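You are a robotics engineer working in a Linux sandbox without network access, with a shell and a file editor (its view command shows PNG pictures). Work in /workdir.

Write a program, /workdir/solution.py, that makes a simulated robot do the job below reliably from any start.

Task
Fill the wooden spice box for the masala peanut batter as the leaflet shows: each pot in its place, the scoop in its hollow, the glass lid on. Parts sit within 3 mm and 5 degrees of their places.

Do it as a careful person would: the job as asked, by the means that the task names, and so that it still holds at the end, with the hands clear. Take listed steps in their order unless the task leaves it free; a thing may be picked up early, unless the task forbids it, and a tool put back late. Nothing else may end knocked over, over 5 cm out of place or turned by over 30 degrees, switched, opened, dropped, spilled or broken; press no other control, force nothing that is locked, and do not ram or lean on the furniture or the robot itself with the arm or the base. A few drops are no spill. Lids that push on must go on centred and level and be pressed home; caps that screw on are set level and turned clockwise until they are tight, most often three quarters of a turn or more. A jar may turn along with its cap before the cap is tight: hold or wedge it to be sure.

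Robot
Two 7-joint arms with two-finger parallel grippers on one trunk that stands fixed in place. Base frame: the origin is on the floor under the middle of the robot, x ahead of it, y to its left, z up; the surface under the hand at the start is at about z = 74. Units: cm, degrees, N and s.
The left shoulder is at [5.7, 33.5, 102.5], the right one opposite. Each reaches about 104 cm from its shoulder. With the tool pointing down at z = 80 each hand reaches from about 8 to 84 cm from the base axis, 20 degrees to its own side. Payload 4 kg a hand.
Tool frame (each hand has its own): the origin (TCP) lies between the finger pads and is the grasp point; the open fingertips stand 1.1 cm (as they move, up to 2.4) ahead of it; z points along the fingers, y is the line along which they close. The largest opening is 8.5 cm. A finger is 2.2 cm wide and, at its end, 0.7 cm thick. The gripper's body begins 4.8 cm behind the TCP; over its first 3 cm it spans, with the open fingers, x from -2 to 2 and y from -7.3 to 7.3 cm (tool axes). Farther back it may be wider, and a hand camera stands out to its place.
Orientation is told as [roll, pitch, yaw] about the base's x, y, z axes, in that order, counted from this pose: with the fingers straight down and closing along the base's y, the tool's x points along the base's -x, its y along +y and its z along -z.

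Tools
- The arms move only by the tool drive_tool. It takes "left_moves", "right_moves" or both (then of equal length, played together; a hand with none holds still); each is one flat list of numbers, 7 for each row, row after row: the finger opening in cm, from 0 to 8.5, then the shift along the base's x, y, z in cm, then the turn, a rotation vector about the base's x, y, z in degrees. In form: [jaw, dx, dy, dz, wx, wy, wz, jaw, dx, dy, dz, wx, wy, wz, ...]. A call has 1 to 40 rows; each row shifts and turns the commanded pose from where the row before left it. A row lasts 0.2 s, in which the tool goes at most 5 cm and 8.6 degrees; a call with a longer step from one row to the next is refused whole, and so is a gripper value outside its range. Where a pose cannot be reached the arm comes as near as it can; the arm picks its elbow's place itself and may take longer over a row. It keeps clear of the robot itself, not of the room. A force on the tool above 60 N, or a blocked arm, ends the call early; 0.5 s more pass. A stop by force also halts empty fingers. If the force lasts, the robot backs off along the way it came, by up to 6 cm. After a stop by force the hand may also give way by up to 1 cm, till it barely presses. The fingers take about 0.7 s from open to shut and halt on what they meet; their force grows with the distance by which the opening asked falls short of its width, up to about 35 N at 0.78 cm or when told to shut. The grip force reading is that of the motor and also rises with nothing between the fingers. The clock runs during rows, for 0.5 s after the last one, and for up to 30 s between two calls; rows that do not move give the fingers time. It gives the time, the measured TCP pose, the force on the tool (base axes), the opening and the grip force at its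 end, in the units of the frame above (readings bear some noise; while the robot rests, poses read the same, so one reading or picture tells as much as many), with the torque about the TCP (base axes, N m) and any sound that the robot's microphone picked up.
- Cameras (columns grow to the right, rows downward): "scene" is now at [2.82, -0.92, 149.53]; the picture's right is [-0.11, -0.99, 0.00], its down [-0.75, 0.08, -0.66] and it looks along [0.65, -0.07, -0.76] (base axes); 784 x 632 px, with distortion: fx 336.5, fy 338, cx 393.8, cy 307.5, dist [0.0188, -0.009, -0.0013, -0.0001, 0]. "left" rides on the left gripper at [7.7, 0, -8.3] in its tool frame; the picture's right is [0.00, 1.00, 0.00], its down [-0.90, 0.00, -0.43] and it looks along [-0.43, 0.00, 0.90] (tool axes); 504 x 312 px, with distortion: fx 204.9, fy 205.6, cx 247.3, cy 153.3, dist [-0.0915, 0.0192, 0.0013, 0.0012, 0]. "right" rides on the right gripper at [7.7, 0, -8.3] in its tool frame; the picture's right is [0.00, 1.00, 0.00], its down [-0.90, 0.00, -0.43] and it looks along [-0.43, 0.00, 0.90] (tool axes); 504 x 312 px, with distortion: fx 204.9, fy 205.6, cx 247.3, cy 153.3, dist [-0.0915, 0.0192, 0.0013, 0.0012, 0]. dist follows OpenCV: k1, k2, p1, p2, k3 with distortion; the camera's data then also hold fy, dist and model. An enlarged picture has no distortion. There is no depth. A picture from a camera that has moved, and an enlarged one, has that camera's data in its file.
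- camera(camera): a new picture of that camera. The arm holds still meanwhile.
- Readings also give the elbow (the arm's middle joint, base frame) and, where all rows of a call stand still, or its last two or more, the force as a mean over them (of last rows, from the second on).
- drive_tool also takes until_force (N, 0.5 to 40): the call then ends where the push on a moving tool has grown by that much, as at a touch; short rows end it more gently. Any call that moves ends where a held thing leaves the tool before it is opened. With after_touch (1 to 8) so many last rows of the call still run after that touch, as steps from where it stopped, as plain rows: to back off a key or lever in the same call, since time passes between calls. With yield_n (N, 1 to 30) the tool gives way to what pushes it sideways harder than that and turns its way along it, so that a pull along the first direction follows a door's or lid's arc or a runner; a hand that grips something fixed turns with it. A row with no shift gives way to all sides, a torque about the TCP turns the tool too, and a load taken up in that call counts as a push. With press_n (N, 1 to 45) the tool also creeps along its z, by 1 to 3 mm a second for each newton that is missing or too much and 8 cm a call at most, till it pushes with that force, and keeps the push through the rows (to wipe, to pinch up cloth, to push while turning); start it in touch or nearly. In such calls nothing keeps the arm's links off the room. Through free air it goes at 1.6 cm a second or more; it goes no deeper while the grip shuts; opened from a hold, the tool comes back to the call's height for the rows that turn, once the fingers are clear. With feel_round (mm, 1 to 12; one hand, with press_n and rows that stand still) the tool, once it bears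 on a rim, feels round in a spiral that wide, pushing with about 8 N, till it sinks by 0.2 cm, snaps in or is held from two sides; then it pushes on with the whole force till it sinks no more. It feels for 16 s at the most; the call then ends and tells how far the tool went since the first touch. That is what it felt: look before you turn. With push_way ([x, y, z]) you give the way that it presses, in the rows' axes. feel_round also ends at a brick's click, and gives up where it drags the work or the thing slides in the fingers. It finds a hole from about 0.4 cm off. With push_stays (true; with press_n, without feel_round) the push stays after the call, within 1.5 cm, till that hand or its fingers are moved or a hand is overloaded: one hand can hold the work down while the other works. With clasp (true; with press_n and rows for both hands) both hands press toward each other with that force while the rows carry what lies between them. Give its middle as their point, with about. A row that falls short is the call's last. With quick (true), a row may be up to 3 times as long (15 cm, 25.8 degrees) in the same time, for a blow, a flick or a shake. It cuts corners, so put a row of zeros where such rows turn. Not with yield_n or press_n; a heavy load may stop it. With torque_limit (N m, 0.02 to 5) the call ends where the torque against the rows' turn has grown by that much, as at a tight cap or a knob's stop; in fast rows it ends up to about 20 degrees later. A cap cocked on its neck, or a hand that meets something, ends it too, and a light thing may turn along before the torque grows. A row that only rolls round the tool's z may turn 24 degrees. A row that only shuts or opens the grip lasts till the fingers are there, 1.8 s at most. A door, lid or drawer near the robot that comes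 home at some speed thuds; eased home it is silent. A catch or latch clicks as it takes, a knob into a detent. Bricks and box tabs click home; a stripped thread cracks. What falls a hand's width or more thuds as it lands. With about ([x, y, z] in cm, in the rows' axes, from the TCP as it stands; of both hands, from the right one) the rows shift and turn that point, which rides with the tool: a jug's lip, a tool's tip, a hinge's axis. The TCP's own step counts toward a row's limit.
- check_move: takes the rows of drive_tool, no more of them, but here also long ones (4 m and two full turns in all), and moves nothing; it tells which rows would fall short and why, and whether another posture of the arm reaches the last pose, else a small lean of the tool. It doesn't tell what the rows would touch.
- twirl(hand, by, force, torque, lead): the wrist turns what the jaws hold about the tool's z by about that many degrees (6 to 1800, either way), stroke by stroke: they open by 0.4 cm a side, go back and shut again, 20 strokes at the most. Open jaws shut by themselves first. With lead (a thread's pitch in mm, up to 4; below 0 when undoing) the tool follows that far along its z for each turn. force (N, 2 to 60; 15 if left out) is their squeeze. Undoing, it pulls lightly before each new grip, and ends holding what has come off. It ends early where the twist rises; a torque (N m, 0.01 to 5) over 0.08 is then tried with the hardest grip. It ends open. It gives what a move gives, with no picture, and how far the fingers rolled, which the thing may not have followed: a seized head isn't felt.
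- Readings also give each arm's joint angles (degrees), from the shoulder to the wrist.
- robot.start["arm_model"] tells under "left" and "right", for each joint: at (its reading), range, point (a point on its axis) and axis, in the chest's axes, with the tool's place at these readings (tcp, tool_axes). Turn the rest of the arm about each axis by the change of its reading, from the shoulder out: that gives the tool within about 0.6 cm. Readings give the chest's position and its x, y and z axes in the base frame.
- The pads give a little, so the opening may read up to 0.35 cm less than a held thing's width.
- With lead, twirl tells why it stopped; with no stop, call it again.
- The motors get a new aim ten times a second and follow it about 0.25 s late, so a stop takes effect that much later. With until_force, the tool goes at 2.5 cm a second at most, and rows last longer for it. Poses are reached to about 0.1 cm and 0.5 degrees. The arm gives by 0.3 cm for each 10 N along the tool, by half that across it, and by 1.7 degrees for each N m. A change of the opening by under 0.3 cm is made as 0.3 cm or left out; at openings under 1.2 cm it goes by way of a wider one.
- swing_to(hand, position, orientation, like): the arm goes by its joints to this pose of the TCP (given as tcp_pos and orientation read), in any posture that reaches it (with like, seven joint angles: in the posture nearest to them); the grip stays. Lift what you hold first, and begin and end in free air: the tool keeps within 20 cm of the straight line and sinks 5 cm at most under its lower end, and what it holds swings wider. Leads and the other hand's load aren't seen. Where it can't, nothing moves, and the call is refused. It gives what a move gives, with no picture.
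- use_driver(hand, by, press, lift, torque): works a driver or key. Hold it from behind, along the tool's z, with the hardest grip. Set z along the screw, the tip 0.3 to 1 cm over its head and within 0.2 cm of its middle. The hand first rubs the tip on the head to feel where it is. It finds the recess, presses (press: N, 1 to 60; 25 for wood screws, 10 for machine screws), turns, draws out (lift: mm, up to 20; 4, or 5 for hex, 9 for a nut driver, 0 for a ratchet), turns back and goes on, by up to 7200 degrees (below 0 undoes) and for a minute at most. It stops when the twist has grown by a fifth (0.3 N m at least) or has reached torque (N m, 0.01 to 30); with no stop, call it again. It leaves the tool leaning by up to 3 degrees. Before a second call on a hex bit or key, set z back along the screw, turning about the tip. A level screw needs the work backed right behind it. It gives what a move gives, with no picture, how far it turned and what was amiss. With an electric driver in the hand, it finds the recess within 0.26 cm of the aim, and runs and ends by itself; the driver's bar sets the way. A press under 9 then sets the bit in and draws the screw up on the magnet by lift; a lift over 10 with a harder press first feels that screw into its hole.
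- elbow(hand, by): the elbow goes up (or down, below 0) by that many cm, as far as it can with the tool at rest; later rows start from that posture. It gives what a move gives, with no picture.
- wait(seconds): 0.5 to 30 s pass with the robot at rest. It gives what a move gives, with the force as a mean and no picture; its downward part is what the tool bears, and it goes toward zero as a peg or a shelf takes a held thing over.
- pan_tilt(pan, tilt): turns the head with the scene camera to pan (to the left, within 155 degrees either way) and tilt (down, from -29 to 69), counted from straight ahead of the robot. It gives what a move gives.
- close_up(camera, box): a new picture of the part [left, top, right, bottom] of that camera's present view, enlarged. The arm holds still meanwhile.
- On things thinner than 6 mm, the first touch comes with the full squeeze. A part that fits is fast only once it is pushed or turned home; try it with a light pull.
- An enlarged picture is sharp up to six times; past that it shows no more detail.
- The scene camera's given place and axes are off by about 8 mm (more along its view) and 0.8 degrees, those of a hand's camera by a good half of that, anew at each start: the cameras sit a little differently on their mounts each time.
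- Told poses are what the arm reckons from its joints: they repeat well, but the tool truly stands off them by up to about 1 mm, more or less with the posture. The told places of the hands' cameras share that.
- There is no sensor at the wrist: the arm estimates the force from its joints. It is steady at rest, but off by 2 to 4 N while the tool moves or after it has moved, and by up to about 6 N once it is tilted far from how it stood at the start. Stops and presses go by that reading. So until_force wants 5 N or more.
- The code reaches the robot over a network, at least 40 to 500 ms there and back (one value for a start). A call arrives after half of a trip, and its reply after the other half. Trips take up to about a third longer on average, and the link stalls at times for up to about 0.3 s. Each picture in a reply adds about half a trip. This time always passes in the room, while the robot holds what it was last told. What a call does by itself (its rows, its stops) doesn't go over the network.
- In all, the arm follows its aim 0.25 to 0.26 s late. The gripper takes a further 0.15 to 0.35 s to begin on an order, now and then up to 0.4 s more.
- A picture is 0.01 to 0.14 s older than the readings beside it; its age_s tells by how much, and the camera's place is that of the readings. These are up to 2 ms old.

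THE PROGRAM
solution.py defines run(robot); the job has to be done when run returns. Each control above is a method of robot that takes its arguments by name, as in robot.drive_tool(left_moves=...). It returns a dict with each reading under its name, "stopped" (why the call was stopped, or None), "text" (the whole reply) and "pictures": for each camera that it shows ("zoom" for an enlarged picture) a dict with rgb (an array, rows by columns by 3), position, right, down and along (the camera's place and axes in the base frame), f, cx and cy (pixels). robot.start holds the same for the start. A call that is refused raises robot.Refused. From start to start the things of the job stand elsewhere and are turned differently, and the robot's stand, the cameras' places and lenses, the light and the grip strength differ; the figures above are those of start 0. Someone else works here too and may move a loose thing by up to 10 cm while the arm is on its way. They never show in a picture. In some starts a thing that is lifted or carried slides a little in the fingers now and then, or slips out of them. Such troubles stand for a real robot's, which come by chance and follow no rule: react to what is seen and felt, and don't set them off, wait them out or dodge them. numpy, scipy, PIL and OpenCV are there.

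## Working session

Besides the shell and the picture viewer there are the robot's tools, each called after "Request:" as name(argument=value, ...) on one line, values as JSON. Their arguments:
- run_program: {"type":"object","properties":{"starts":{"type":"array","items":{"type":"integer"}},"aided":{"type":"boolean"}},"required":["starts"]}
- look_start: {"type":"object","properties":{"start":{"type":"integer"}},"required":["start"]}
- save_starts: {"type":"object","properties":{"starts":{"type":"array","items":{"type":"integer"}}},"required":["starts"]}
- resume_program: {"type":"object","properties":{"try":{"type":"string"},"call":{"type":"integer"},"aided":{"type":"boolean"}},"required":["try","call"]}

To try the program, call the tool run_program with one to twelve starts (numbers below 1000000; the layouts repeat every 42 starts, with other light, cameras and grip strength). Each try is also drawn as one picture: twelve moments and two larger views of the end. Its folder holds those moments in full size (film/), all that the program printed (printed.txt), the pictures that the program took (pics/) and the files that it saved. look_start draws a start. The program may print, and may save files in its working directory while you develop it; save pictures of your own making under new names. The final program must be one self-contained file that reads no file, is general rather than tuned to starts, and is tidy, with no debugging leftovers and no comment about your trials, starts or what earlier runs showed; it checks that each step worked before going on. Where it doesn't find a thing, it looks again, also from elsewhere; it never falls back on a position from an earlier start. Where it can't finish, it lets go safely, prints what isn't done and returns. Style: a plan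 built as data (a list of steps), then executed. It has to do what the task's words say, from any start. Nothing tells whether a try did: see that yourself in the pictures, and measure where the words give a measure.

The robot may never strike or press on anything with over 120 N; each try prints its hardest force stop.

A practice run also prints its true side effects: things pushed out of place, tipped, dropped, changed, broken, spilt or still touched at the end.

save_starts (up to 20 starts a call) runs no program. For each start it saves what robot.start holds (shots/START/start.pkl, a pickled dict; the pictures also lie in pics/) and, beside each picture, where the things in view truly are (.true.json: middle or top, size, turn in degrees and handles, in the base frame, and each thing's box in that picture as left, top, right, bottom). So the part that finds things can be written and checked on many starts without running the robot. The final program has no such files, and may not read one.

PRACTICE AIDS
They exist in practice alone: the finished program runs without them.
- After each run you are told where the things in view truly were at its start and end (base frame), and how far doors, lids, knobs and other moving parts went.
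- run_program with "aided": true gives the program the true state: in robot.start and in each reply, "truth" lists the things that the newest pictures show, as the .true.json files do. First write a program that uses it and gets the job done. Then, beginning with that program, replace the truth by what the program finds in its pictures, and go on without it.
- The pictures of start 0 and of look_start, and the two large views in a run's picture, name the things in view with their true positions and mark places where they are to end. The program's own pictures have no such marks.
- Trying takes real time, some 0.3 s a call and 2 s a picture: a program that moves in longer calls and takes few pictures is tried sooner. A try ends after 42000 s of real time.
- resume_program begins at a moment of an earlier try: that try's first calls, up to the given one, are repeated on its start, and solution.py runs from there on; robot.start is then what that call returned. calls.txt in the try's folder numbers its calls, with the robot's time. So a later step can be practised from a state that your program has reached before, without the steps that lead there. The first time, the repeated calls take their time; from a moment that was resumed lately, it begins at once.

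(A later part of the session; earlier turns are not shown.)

```bash
cd /workdir && ls -la . dev dev/src && cat dev/src/10_head.py dev/src/20_geom.py dev/src/25_colour.py dev/src/30_view.py
```

```text
.:
total 64
drwxr-xr-x  7 agent agent  4096 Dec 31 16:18 .
drwxr-xr-x 22 root  root   4096 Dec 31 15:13 ..
drwxr-xr-x  4 agent agent  4096 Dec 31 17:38 dev
drwxr-xr-x  2 agent agent  4096 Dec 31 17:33 pics
drwxr-xr-x 12 agent agent  4096 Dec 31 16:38 runs
drwxr-xr-x 32 agent agent  4096 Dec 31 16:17 shots
-rw-r--r--  1 agent agent 35027 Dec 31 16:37 solution.py
drwxr-xr-x  3 agent agent  4096 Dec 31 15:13 start0

dev:
total 1284
drwxr-xr-x 4 agent agent    4096 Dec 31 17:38 .
drwxr-xr-x 7 agent agent    4096 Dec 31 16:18 ..
-rw-r--r-- 1 agent agent 1180346 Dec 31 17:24 C.pkl
-rw-r--r-- 1 agent agent     657 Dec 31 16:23 D.pkl
-rw-r--r-- 1 agent agent    2846 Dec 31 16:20 base.py
-rw-r--r-- 1 agent agent    1104 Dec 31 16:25 c1.py
-rw-r--r-- 1 agent agent    2567 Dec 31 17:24 c2.py
-rw-r--r-- 1 agent agent    1421 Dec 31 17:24 c3.py
-rw-r--r-- 1 agent agent     647 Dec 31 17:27 f1.py
-rw-r--r-- 1 agent agent    1381 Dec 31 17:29 f2.py
-rw-r--r-- 1 agent agent     887 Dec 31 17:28 f3.py
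-rw-r--r-- 1 agent agent    1439 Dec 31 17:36 f4.py
-rw-r--r-- 1 agent agent     697 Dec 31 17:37 f5.py
-rw-r--r-- 1 agent agent     542 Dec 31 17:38 f6.py
-rw-r--r-- 1 agent agent    2286 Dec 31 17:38 f7.py
-rw-r--r-- 1 agent agent    2707 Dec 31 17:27 lib.py
-rw-r--r-- 1 agent agent     835 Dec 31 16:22 m1.py
-rw-r--r-- 1 agent agent    4540 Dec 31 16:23 m2.py
-rw-r--r-- 1 agent agent    2461 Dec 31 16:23 m3.py
-rw-r--r-- 1 agent agent     520 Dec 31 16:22 meas.py
-rw-r--r-- 1 agent agent     554 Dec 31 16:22 mont.py
-rw-r--r-- 1 agent agent    6674 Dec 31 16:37 proto.py
-rw-r--r-- 1 agent agent     960 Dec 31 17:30 s1.py
-rw-r--r-- 1 agent agent     856 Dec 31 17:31 s2.py
drwxr-xr-x 2 agent agent    4096 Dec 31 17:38 src
drwxr-xr-x 2 agent agent    4096 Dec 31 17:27 src_v1
-rw-r--r-- 1 agent agent     972 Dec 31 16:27 t1.py
-rw-r--r-- 1 agent agent     650 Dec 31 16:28 t2.py
-rw-r--r-- 1 agent agent     497 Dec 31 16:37 t3.py
-rw-r--r-- 1 agent agent     415 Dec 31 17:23 v1.py
-rw-r--r-- 1 agent agent     345 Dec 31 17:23 v2.py

dev/src:
total 60
drwxr-xr-x 2 agent agent 4096 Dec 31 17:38 .
drwxr-xr-x 4 agent agent 4096 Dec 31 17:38 ..
-rw-r--r-- 1 agent agent 2040 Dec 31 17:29 10_head.py
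-rw-r--r-- 1 agent agent 5353 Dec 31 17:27 20_geom.py
-rw-r--r-- 1 agent agent 2517 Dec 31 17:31 25_colour.py
-rw-r--r-- 1 agent agent 3127 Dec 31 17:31 30_view.py
-rw-r--r-- 1 agent agent 5782 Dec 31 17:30 40_models.py
-rw-r--r-- 1 agent agent 4947 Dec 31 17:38 45_fit.py
-rw-r--r-- 1 agent agent 3288 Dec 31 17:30 50_find.py
-rw-r--r-- 1 agent agent 7831 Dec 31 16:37 60_arm.py
-rw-r--r-- 1 agent agent 3633 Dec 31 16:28 70_grasp.py
"""Fill the spice box as its leaflet shows: nine pots row by row, the scoop, the lid.

The scene camera finds the things roughly. The hand cameras, calibrated on the box, then
measure each part before it is taken, in the hand before it is set down, and in its place.
Units are cm, degrees and N; a pose is a 4 x 4 matrix in the robot's base frame.
"""
import itertools
from collections import namedtuple
from functools import partial

import cv2
import numpy as np
from scipy.ndimage import gaussian_filter1d, maximum_filter1d
from scipy.optimize import least_squares
from scipy.spatial.transform import Rotation

# ---------------------------------------------------------------- the plan

# stage is the leaflet's step; a cell is (row, column) with 1 = far or left, -1 = near or right.
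Step = namedtuple("Step", "stage kind name cell")
PLAN = [
    Step(2, "pot", "red", (1, 1)),
    Step(2, "pot", "white", (1, 0)),
    Step(2, "pot", "green", (1, -1)),
    Step(3, "pot", "blue", (0, 1)),
    Step(3, "pot", "yellow", (0, 0)),
    Step(3, "pot", "black", (0, -1)),
    Step(4, "pot", "pink", (-1, 1)),
    Step(4, "pot", "purple", (-1, 0)),
    Step(4, "pot", "orange", (-1, -1)),
    Step(5, "scoop", "scoop", None),
    Step(6, "lid", "lid", None),
]

# ---------------------------------------------------------------- the parts' sizes

# Every part's frame has its origin in the middle of its underside, with z up.
TABLE_Z = 74.0
TRAY_FLOOR = 0.8
# Box: x points from the scoop's hollow to the far row.
BOX_HALF, BOX_TOP = (12.3, 10.5), 3.2
BLOCK_HALF, LEDGE = (11.6, 9.8), 2.0
CELL_MIDDLE, CELL_PITCH, CELL_HALF, CELL_FLOOR = 1.8, 6.8, 2.5, 0.6
HOLLOW_MIDDLE, HOLLOW_HALF, HOLLOW_FLOOR = -9.6, (1.43, 5.63), 2.6
POT_HALF, POT_HEIGHT, POT_ROUND, POT_MOUTH = 2.4, 5.0, 0.2, 1.85
# Scoop: x points from the bowl to the handle's end.
SCOOP_HALF, BOWL_AT, BOWL_RADIUS, BOWL_HEIGHT, HANDLE_HEIGHT = 5.2, -4.0, 1.2, 1.6, 1.0
# Lid: x runs along its long side, as on the box.
LID_RIM, LID_WALL, KNOB_TOP, KNOB_RADIUS = 4.3, 0.55, 6.5, 1.2

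# ---------------------------------------------------------------- geometry

Block = namedtuple("Block", "pose half")
CORNERS = np.array(list(itertools.product((-1.0, 1.0), repeat=3)))
FINGERS_DOWN = np.diag([1.0, -1.0, -1.0])


def frame(origin=(0, 0, 0), axes=np.eye(3)):
    pose = np.eye(4)
    pose[:3, :3], pose[:3, 3] = axes, origin
    return pose


def upright(x=0.0, y=0.0, z=0.0, yaw=0.0):
    return frame((x, y, z), Rotation.from_euler("z", yaw, degrees=True).as_matrix())


def nudge(six):
    """The small motion that a shift and a rotation vector describe."""
    return frame(six[:3], Rotation.from_rotvec(six[3:], degrees=True).as_matrix())


def apply(pose, points):
    return np.asarray(points, float) @ pose[:3, :3].T + pose[:3, 3]


def inverse(pose):
    return np.linalg.inv(pose)


def raised(pose, by):
    return upright(z=by) @ pose


def yaw_of(pose):
    return np.degrees(np.arctan2(pose[1, 0], pose[0, 0]))


def lean_of(pose):
    return np.degrees(np.arccos(np.clip(pose[2, 2], -1, 1)))


def wrap(angle, period=360.0):
    return (angle + period / 2) % period - period / 2


def unit(vectors):
    return vectors / (np.linalg.norm(vectors, axis=-1, keepdims=True) + 1e-12)


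def apart(one, other):
    """The level distance between two poses."""
    return np.hypot(*(one[:2, 3] - other[:2, 3]))


def grid(xs, ys, step, z):
    """Points on a level rectangle, as rows by columns by 3."""
    x, y = np.meshgrid(np.arange(xs[0], xs[1] + step / 2, step), np.arange(ys[0], ys[1] + step / 2, step))
    return np.stack([x, y, np.full(x.shape, z)], -1)


def tool_axes(heading, tilt, roll=0.0):
    """Fingers down and leaning by tilt toward heading, with the camera on that side."""
    return Rotation.from_euler("ZYX", [heading, -tilt, roll], degrees=True).as_matrix() @ FINGERS_DOWN


def tool_angles(pose):
    heading, pitch, roll = Rotation.from_matrix(pose[:3, :3] @ FINGERS_DOWN).as_euler("ZYX", degrees=True)
    return np.array([heading, -pitch, roll])


def block(pose, low, high):
    low, high = np.array(low, float), np.array(high, float)
    return Block(pose @ frame((low + high) / 2), np.abs(high - low) / 2)


def hidden(eye, points, blocks, margin=0.0):
    """Which points the blocks hide from the eye."""
    covered = np.zeros(len(points), bool)
    for pose, half in blocks:
        start = (eye - pose[:3, 3]) @ pose[:3, :3]
        way = (points - eye) @ pose[:3, :3]
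        way = np.where(np.abs(way) < 1e-9, 1e-9, way)
        one, other = (-half - margin - start) / way, (half + margin - start) / way
        enter, leave = np.minimum(one, other).max(1), np.maximum(one, other).min(1)
        covered |= (enter < leave) & (enter < 1) & (leave > 0)
    return covered


def gap(points, blocks):
    """The least distance from the points to the blocks; below zero inside one."""
    least = 99.0
    for pose, half in blocks:
        out = np.abs((points - pose[:3, 3]) @ pose[:3, :3]) - half
        least = min(least, (np.linalg.norm(np.maximum(out, 0), axis=1) + np.minimum(out.max(1), 0)).min())
    return least


def fingertip(jaw):
    """How far the fingertips stand ahead of the TCP: their linkage swings on an arc."""
    return np.sqrt(5.75 ** 2 - (jaw / 2 - 0.55) ** 2) - 3.3


def gripper_blocks(tool, jaw):
    tip, side = fingertip(jaw), jaw / 2
    blocks = [block(tool, (-4, -4.5, -16), (4, 4.5, -6.6))]
    for s in (-1, 1):
        blocks += [block(tool, (-1.1, s * side, tip - 3.75), (1.1, s * (side + 0.75), tip)),
                   block(tool, (-0.8, s * side, tip - 4.2), (0.8, s * (side + 1.4), tip - 1.5)),
                   block(tool, (-1.6, s * side, -6), (1.6, s * (side + 3.05), tip - 4.1)),
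                   block(tool, (-2, 0, -7.8), (2, s * max(side + 3.05, 6.5), -6))]
    return blocks


def gripper_points(jaw):
    """Points on the gripper's outline, in the tool frame."""
    grid = np.array(list(itertools.product((-1, -0.5, 0, 0.5, 1), (-1, 0, 1), (-1, -0.5, 0, 0.5, 1))))
    return np.vstack([apply(pose, grid * half) for pose, half in gripper_blocks(np.eye(4), jaw)])


def part_blocks(name, pose):
    if name == "box":
        return [block(pose, (-BOX_HALF[0], -BOX_HALF[1], 0), (*BOX_HALF, BOX_TOP))]
    if name == "scoop":
        return [block(pose, (-SCOOP_HALF, -BOWL_RADIUS, 0), (BOWL_AT + BOWL_RADIUS, BOWL_RADIUS, BOWL_HEIGHT)),
                block(pose, (BOWL_AT, -0.7, 0), (SCOOP_HALF, 0.7, HANDLE_HEIGHT))]
    if name == "lid":
        x, y = BOX_HALF
        return [block(pose, (-KNOB_RADIUS, -KNOB_RADIUS, LID_RIM), (KNOB_RADIUS, KNOB_RADIUS, KNOB_TOP))] + [
            wall for s in (-1, 1) for wall in (block(pose, (s * x, -y, 0), (s * (x - LID_WALL), y, LID_RIM)),
                                               block(pose, (-x, s * y, 0), (x, s * (y - LID_WALL), LID_RIM)))]
    return [block(pose, (-POT_HALF, -POT_HALF, 0), (POT_HALF, POT_HALF, POT_HEIGHT))]


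def blocks_of(parts, but=None):
    return [one for name, pose in parts.items() if name != but for one in part_blocks(name, pose)]


def seat(step):
    """Where a step's part belongs, in the box's frame."""
    if step.kind == "pot":
        return upright(CELL_MIDDLE + step.cell[0] * CELL_PITCH, step.cell[1] * CELL_PITCH, CELL_FLOOR)
    if step.kind == "scoop":
        return upright(HOLLOW_MIDDLE, 0, HOLLOW_FLOOR, -90)
    return upright(z=LEDGE)


# ---------------------------------------------------------------- colours

# Pictures are balanced so that the table has this colour.
TABLE_RGB = np.array([112.0, 130.0, 125.0])
# Hue, saturation, their spreads on the colour disc, then brightness and its spread as a log.
TONES = {
    "table": (163, 0.15, 0.035, 0.05, 0.48, 0.4),
    "tray": (36, 0.41, 0.025, 0.06, 0.60, 0.4),
    "wood": (24, 0.55, 0.03, 0.08, 0.42, 0.55),
    "brass": (44, 0.56, 0.03, 0.06, 0.70, 0.4),
    "scoop": (9, 0.58, 0.035, 0.08, 0.34, 0.4),
    "red": (3, 0.77, 0.04, 0.08, 0.52, 0.4),
    "white": (40, 0.06, 0.035, 0.07, 0.72, 0.3),
    "green": (122, 0.52, 0.12, 0.13, 0.38, 0.5),
    "blue": (223, 0.60, 0.07, 0.17, 0.45, 0.5),
    "yellow": (46, 0.83, 0.05, 0.10, 0.68, 0.45),
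    "black": (30, 0.08, 0.05, 0.13, 0.18, 0.35),
    "pink": (342, 0.40, 0.06, 0.07, 0.64, 0.45),
    "purple": (277, 0.50, 0.09, 0.14, 0.38, 0.5),
    "orange": (23, 0.83, 0.04, 0.08, 0.66, 0.35),
}


def tone_tables():
    """For each tone, how likely each of 64 x 64 x 64 colours is to be that one."""
    levels = (np.arange(64, dtype=np.float32) + 0.5) / 64
    cube = np.stack(np.meshgrid(levels, levels, levels, indexing="ij"), -1).reshape(1, -1, 3)
    hue, saturation, value = cv2.cvtColor(cube, cv2.COLOR_RGB2HSV)[0].T
    grain = (0.004 / value) ** 2
    odds = {}
    for name, (its_hue, its_saturation, across, along, its_value, spread) in TONES.items():
        turn = np.radians(hue - its_hue)
        across, along = across ** 2 + grain, along ** 2 + grain
        far = ((saturation * np.sin(turn)) ** 2 / across + (saturation * np.cos(turn) - its_saturation) ** 2 / along
               + (np.log(value / its_value) / spread) ** 2)
        odds[name] = np.exp(-0.5 * far) / np.sqrt(across * along) / spread
    total = sum(odds.values()) + 0.3
    return {name: (share / total).astype(np.float32).reshape(64, 64, 64) for name, share in odds.items()}


TONE_TABLES = tone_tables()


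def likeness(colours, tone):
    index = (colours * 64 / np.maximum(colours.max(-1, keepdims=True) + 1, 256)).astype(int)
    return TONE_TABLES[tone][index[..., 0], index[..., 1], index[..., 2]]


def exposure(rgb):
    """How much brighter than usual the table is in a balanced picture."""
    colours = cv2.resize(rgb, None, fx=0.125, fy=0.125, interpolation=cv2.INTER_AREA) / TABLE_RGB
    table = (np.ptp(colours, axis=2) < 0.07 * colours.mean(2)) & (colours.mean(2) > 0.45)
    return np.median(colours[table]) if table.mean() > 0.05 else 1.0


# ---------------------------------------------------------------- pictures

class View:
    """A picture with its camera. mount corrects the told pose, gain the colours; cover blocks the sight."""

    def __init__(self, picture, mount=np.eye(4), gain=1.0, cover=()):
        axes = np.stack([picture["right"], picture["down"], picture["along"]], 1)
        self.told = frame(picture["position"], axes)
        self.pose = self.told @ mount
        self.focal = np.array([picture["f"], picture.get("fy", picture["f"])])
        self.centre = np.array([picture["cx"], picture["cy"]]) - 0.5
        self.dist = np.array(picture.get("dist", np.zeros(5)), float)
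        self.rgb = (picture["rgb"] * gain).astype(np.float32)
        self.rgb /= exposure(self.rgb)
        self.size = np.array(self.rgb.shape[1::-1])
        self.cover = list(cover)
        self.tones = {}

    @property
    def eye(self):
        return self.pose[:3, 3]

    def project(self, points, pose=None):
        pose = self.pose if pose is None else pose
        local = (np.asarray(points, float) - pose[:3, 3]) @ pose[:3, :3]
        depth = np.maximum(local[..., 2], 0.5)
        x, y = local[..., 0] / depth, local[..., 1] / depth
        k1, k2, p1, p2, _ = self.dist
        r2 = np.minimum(x * x + y * y, 4.0)
        radial = 1 + k1 * r2 + k2 * r2 * r2
        bent = np.stack([x * radial + 2 * p1 * x * y + p2 * (r2 + 2 * x * x),
                         y * radial + p1 * (r2 + 2 * y * y) + 2 * p2 * x * y], -1)
        return bent * self.focal + self.centre

    def scale(self, points):
        """Pixels per cm at the points."""
        return self.focal[0] / np.maximum((points - self.eye) @ self.pose[:3, 2], 0.5)

    def inside(self, pixels, margin=1.0):
        return ((pixels >= margin) & (pixels <= self.size - 1 - margin)).all(-1)

    def sees(self, points, blocks=()):
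        return (self.inside(self.project(points)) & ~hidden(self.eye, points, self.cover, -0.15)
                & ~hidden(self.eye, points, blocks, 0.1))

    def tone(self, name):
        """How much each pixel looks like that tone."""
        if name not in self.tones:
            self.tones[name] = cv2.GaussianBlur(likeness(self.rgb, name), (0, 0), 0.8)
        return self.tones[name]

    def sample(self, pixels, image=None):
        image = self.rgb if image is None else image
        flat = pixels.reshape(-1, pixels.shape[-2], 2).astype(np.float32)
        values = cv2.remap(image, flat, None, cv2.INTER_LINEAR, borderMode=cv2.BORDER_REPLICATE)
        return values.reshape(pixels.shape[:-1] + image.shape[2:])


def white_balance(picture):
    """The gain that gives the table in this picture its usual colour."""
    view = View(picture)
    pixels = view.project(grid((48, 100), (-70, 70), 0.7, TABLE_Z))
    colours = view.sample(pixels[view.inside(pixels)][None], picture["rgb"])[0] + 1.0
    red, blue = np.log(colours[:, [0, 2]] / colours[:, [1]]).T
    table = (red < -0.02) & (red > -0.4) & (blue > -0.2) & (blue < 0.12) & (colours[:, 1] > 70)
    return TABLE_RGB / np.median(colours[table], 0) if table.sum() > 100 else np.ones(3)
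```

```bash
cd /workdir && cat dev/src/40_models.py dev/src/45_fit.py dev/src/50_find.py
```

```text
# ---------------------------------------------------------------- the parts' outlines

# An outline is a function of the eye's place that gives short straight pieces, all in the part's
# frame: their ends, the way out of the surface they bound, and that surface's tone or "rim".
Edges = namedtuple("Edges", "ends out sort")
# A convex body: the hull of the points, rounded off by the radius.
Body = namedtuple("Body", "points radius tone")


def pieces(start, end, out, sort, length=1.0, trim=0.15):
    span = np.linalg.norm(end - start)
    trim = min(trim / span, 0.1)
    cuts = np.linspace(trim, 1 - trim, max(1, round(span / length)) + 1)[:, None] * (end - start) + start
    return [(ends, out, sort) for ends in zip(cuts, cuts[1:])]


def rectangle(middle, half, z, way, sort, length):
    """The four sides of a level rectangle; way is 1 if they face outward and -1 if inward."""
    listed = []
    for sx, sy in ((1, 0), (0, 1), (-1, 0), (0, -1)):
        centre = np.array([middle[0] + sx * half[0], middle[1] + sy * half[1], z])
        along = np.array([-sy * half[0], sx * half[1], 0])
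        listed += pieces(centre - along, centre + along, way * np.array([sx, sy, 0.0]), sort, length, 0.25)
    return listed


def edges_of(listed):
    return Edges(*(np.array(column) for column in zip(*listed)))


def some(edges, keep):
    return Edges(*(column[keep] for column in edges))


def joined(*several):
    return Edges(*(np.concatenate(columns) for columns in zip(*several)))


def silhouette(bodies, eye, length=1.0):
    """The outline that several convex bodies have together."""
    def flat(points):
        return (100 * (points[..., :2] - eye[:2]) / np.maximum(eye[2] - points[..., 2:], 0.5)).astype(np.float32)

    rings = [body.points[cv2.convexHull(flat(body.points), returnPoints=False)[:, 0]] for body in bodies]
    listed = []
    for body, ring in zip(bodies, rings):
        others = [flat(other) for other in rings if other is not ring]
        for start, end in zip(ring, np.roll(ring, -1, 0)):
            out = unit(np.cross(end - start, start - eye))
            out *= np.sign(out @ (start - body.points.mean(0)))
            span, seen = np.linalg.norm(end - start), np.linalg.norm(np.cross(end - start, unit(start - eye)))
            if seen < 0.3:
                continue
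            for piece in pieces(start + body.radius * out, end + body.radius * out, out, body.tone,
                                length * span / seen):
                beside = flat(np.mean(piece[0], 0)).tolist()
                if all(cv2.pointPolygonTest(other, beside, False) < 0 for other in others):
                    listed.append(piece)
    return edges_of(listed)


def cuboid(half, low, high, radius, tone):
    return Body(CORNERS * (np.array([*half, (high - low) / 2]) - radius) + (0, 0, (low + high) / 2), radius, tone)


def cylinder(x, outer, low, high, radius, tone):
    turns = np.radians(np.arange(0, 360, 22.5))
    return Body(np.array([(x + (outer - radius) * np.cos(turn), (outer - radius) * np.sin(turn), z)
                          for turn in turns for z in (low + radius, high - radius)]), radius, tone)


BOX_RIMS = edges_of(rectangle((HOLLOW_MIDDLE, 0), HOLLOW_HALF, BOX_TOP, -1, "rim", 2.0) + [
    piece for row, column in itertools.product((-1, 0, 1), repeat=2) for piece in rectangle(
        (CELL_MIDDLE + row * CELL_PITCH, column * CELL_PITCH), (CELL_HALF, CELL_HALF), BOX_TOP, -1, "rim", 2.5)])
BOX_BODY = Body(np.vstack([cuboid(BOX_HALF, 0, LEDGE, 0, "wood").points,
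                           cuboid(BLOCK_HALF, LEDGE, BOX_TOP, 0, "wood").points]), 0.0, "wood")
SCOOP_BODIES = [cylinder(BOWL_AT, BOWL_RADIUS, 0, BOWL_HEIGHT, 0.1, "scoop"),
                Body(np.array([(x, side * half, z) for x, half in ((-3.2, 0.2), (SCOOP_HALF - 0.3, 0.43))
                               for side in (-1, 1) for z in (0.3, HANDLE_HEIGHT - 0.3)]), 0.3, "scoop")]
LID_FOOT = edges_of(rectangle((0, 0), np.array(BOX_HALF) - LID_WALL, 0.0, -1, "wood", 2.5))


def box_outline(eye):
    return joined(BOX_RIMS, silhouette([BOX_BODY], eye, 3.0))


def lid_outline(eye):
    """Its outer edges, its knob, and through the glass the lower edges of the far walls."""
    middle = LID_FOOT.ends.mean(1)
    through = middle + (eye - middle) * LID_RIM / eye[2]
    open_to_view = (np.abs(through[:, :2]) < np.array(BOX_HALF) - LID_WALL - 0.3).all(1)
    return joined(silhouette([cuboid(BOX_HALF, 0, LID_RIM, 0, "wood")], eye, 2.5), some(LID_FOOT, open_to_view),
                  silhouette([cylinder(0, KNOB_RADIUS, KNOB_TOP - 1.2, KNOB_TOP, 0.25, "brass")], eye))


def scoop_outline(eye):
    return silhouette(SCOOP_BODIES, eye)


def pot_outline(colour, eye):
    """Its silhouette, less the sides that are seen so flat that they mirror their surroundings."""
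    edges = silhouette([cuboid((POT_HALF, POT_HALF), 0, POT_HEIGHT, POT_ROUND, colour)], eye, 0.8)
    middle = edges.ends.mean(1)
    facing = unit(eye - middle)[:, :2] * np.sign(middle[:, :2])
    on_side = np.abs(middle[:, :2]) > POT_HALF - POT_ROUND - 0.05
    return some(edges, ~(on_side & (facing > 0) & (facing < GRAZE)).any(1))

GRAZE=.2

def outline_of(name):
    return {"box": box_outline, "lid": lid_outline, "scoop": scoop_outline}.get(name, partial(pot_outline, name))


def assembly(parts):
    """The outline of several parts, given by name with their poses in one frame."""
    def outline(eye):
        found = []
        for name, pose in parts.items():
            ends, out, sort = outline_of(name)(apply(inverse(pose), eye))
            edges = Edges(apply(pose, ends), out @ pose[:3, :3].T, sort)
            found.append(some(edges, ~hidden(eye, edges.ends.mean(1), blocks_of(parts, but=name), 0.1)))
        return joined(*found)
    return outline


# ---------------------------------------------------------------- fitting an outline to edges

Matches = namedtuple("Matches", "view points pixels normals scale tried")
Fit = namedtuple("Fit", "pose mount support count")
# How far a part's three shifts and three turns may be off.
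FLAT = (3, 3, 0.002, 0.002, 0.002, 20)
LEVEL = (3, 3, 0.6, 0.002, 0.002, 20)
LOOSE = (1, 1, 1, 5, 5, 10)


def slope(profiles):
    """The change across an edge, along the second axis of the sampled profiles."""
    return gaussian_filter1d(profiles, 3, axis=1, order=1) * 7.5


def edge_strength(colours, sort):
    """How much each place on the profiles looks like an edge of that sort; 1 is the least that counts."""
    light = (colours + 20) ** GAMMA
    change = slope(light) / (GAMMA * light.mean(1, keepdims=True))
    if sort == "rim":
        return -change[..., 0] / 0.05 * ((colours[..., 0] > 1.08 * colours[..., 1]).all(1))[:, None]
    shade = change.mean(2)
    contrast = np.hypot(np.linalg.norm(change - shade[..., None], axis=2), SHADE * shade)
    alike = likeness(colours, sort)
    most = maximum_filter1d(alike, 9, axis=1)
    inner, outer = np.roll(most, 4, 1), np.roll(most, -OUTER, 1)
    return contrast / 0.03 * np.clip(gaussian_filter1d(inner - outer, 1, axis=1) * 2, 0, 1)

SHADE=0.4
GAMMA=1.3
OUTER=11

def match_edges(view, pose, outline, reach, blocks=()):
    """Look across each visible piece of the outline for its edge in the picture."""
    edges = outline(apply(inverse(pose), view.eye))
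    ends = apply(pose, edges.ends)
    middle = ends.mean(1)
    keep = view.sees(ends[:, 0], blocks) & view.sees(ends[:, 1], blocks) & view.sees(middle, blocks)
    if not keep.any():
        return Matches(view, *(np.zeros((0, n)) for n in (3, 2, 2)), np.zeros(0), 0)
    edges, ends, middle = some(edges, keep), ends[keep], middle[keep]
    pixels, centre, scale = view.project(ends), view.project(middle), view.scale(middle)
    normal = unit(pixels[:, 1] - pixels[:, 0])[:, ::-1] * (1, -1)
    outward = view.project(middle + 0.1 * edges.out @ pose[:3, :3].T) - centre
    normal *= np.where((normal * outward).sum(1) < 0, -1, 1)[:, None]
    step = max(0.8 / np.median(scale), reach / 10, 0.03) / 3
    count = int(np.ceil(reach / step)) + 14
    offsets = np.arange(-count, count + 1) * step
    line = pixels[:, :1] + np.linspace(0, 1, 10)[:, None] * (pixels[:, 1:] - pixels[:, :1])
    across = (offsets * scale[:, None])[..., None] * normal[:, None]
    colours = view.sample(line[:, :, None] + across[:, None]).mean(1)
    strength = np.zeros(colours.shape[:2])
    for sort in set(edges.sort):
        strength[edges.sort == sort] = edge_strength(colours[edges.sort == sort], sort)
    peak = (strength[:, 1:-1] > strength[:, :-2]) & (strength[:, 1:-1] >= strength[:, 2:]) & (strength[:, 1:-1] > 1)
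    near = np.exp(-0.5 * (offsets[1:-1] / reach) ** 2) * (np.abs(offsets[1:-1]) <= reach)
    merit = np.log1p(np.abs(strength[:, 1:-1])) * peak * near
    rows, best = np.arange(len(merit)), merit.argmax(1) + 1
    before, at, after = (strength[rows, best + k] for k in (-1, 0, 1))
    shift = offsets[best] + step * np.clip(0.5 * (after - before) / (2 * at - before - after + 1e-9), -0.5, 0.5)
    found = merit.max(1) > 0
    return Matches(view, edges.ends.mean(1)[found], (centre + (shift * scale)[:, None] * normal)[found],
                   normal[found], scale[found], len(found))


def misfit(matches, pose, camera=None):
    seen = matches.view.project(apply(pose, matches.points), camera)
    return ((seen - matches.pixels) * matches.normals).sum(1) / matches.scale


def fit(views, outline, pose, freedom=FLAT, reaches=(0.5, 0.25, 0.12), blocks=(), mount_freedom=()):
    """Move the pose, and if it is free the camera on its mount, until the outline lies on the edges.

    support is the share of the visible outline that has an edge within 0.6 mm or a pixel.
    """
    spread = np.array([*freedom, *mount_freedom], float)
    cameras = [view.pose for view in views]
    x = np.zeros(len(spread))

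    def unpack(x):
        return pose @ nudge(x[:6] * spread[:6]), nudge(x[6:] * spread[6:]) if mount_freedom else np.eye(4)

    def errors(x):
        moved, mount = unpack(x)
        return np.concatenate([misfit(m, moved, camera @ mount) for m, camera in zip(matches, cameras)])

    def residuals(x):
        error = errors(x) / (reach / 3)
        return np.concatenate([np.sign(error) * np.sqrt(np.log1p(error ** 2)), x])

    for reach in reaches:
        matches = [match_edges(view, unpack(x)[0], outline, reach, blocks) for view in views]
        x = least_squares(residuals, x, method="lm", max_nfev=200).x
        for view, camera in zip(views, cameras):
            view.pose = camera @ unpack(x)[1]
    close = np.abs(errors(x)) < np.maximum(0.06, 1 / np.concatenate([m.scale for m in matches]))
    return Fit(*unpack(x), close.sum() / max(1, sum(m.tried for m in matches)), int(close.sum()))


# ---------------------------------------------------------------- finding a part

# The patch of colour that gives a part away: its height over the part's foot and its width.
# Then how far the part's middle may lie from that patch, and the turns to try.
Clue = namedtuple("Clue", "height width span yaws")
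CLUES = {
    "box": Clue(BOX_TOP, 19, 5.0, np.arange(0, 360, 3.0)),
    "lid": Clue(KNOB_TOP - 0.5, 2, 2.0, np.arange(0, 180, 3.0)),
    "scoop": Clue(0.7, 5, 5.0, np.arange(0, 360, 6.0)),
    "pot": Clue(3.0, 5, 3.5, np.arange(0, 90, 7.5)),
}
TABLE_AREA = ((45, 94), (-85, 85))
Sighting = namedtuple("Sighting", "pose score")


def kind_of(name):
    return name if name in CLUES else "pot"


def patches(view, name, area, z, count=4):
    """Where in the area the picture has most of the part's colour."""
    clue, tone = CLUES[kind_of(name)], {"box": "wood", "lid": "brass"}.get(name, name)
    spots = grid(*area, 0.5, z + clue.height)
    alike = view.sample(view.project(spots), view.tone(tone))
    alike *= view.sees(spots.reshape(-1, 3)).reshape(alike.shape)
    share = cv2.blur(alike, (2 * clue.width + 1,) * 2, borderType=cv2.BORDER_CONSTANT)
    for _ in range(count):
        best = np.unravel_index(share.argmax(), share.shape)
        if share[best] < 0.06:
            return
        yield np.array([*spots[best][:2], z])
        share[np.linalg.norm(spots - spots[best], axis=2) < max(5, clue.width)] = 0


def match_colours(view, outline, centre, span, yaws, step):
    """The pose near the centre at which the outline best parts its colours from the others."""
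    shifts = grid((-span, span), (-span, span), step, 0.0).reshape(-1, 1, 3)
    best = Sighting(upright(*centre), -1.0)
    for yaw in yaws:
        pose = upright(*centre, yaw)
        edges = outline(apply(inverse(pose), view.eye))
        total = np.zeros(len(shifts))
        for sort in set(edges.sort):
            ends, out, _ = some(edges, edges.sort == sort)
            inner, outer = (view.project(apply(pose, ends.mean(1) + by * out) + shifts) for by in (-0.25, 0.4))
            seen = view.inside(inner) & view.inside(outer)
            if sort == "rim":
                bright, dark = (view.sample(pixels)[..., 0] + 20 for pixels in (inner, outer))
                parted = np.tanh(3 * np.log(bright / dark)) * view.sample(inner, view.tone("wood"))
            else:
                parted = view.sample(inner, view.tone(sort)) - view.sample(outer, view.tone(sort))
            total += (parted * seen).sum(1)
        if total.max() / len(edges.sort) > best.score:
            best = Sighting(upright(*(centre + shifts[total.argmax(), 0]), yaw), total.max() / len(edges.sort))
    return best


def search(view, name, area=TABLE_AREA, z=TABLE_Z + TRAY_FLOOR / 2):
    """The best match for the part in the area, if there is any."""
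    clue, outline = CLUES[kind_of(name)], outline_of(name)
    found = []
    for centre in patches(view, name, area, z):
        rough = match_colours(view, outline, centre, clue.span, clue.yaws, 0.45).pose
        found.append(match_colours(view, outline, rough[:3, 3], 0.45,
                                   yaw_of(rough) + np.linspace(-1, 1, 7) * clue.yaws[1], 0.15))
    return max(found, key=lambda sighting: sighting.score, default=None)
```

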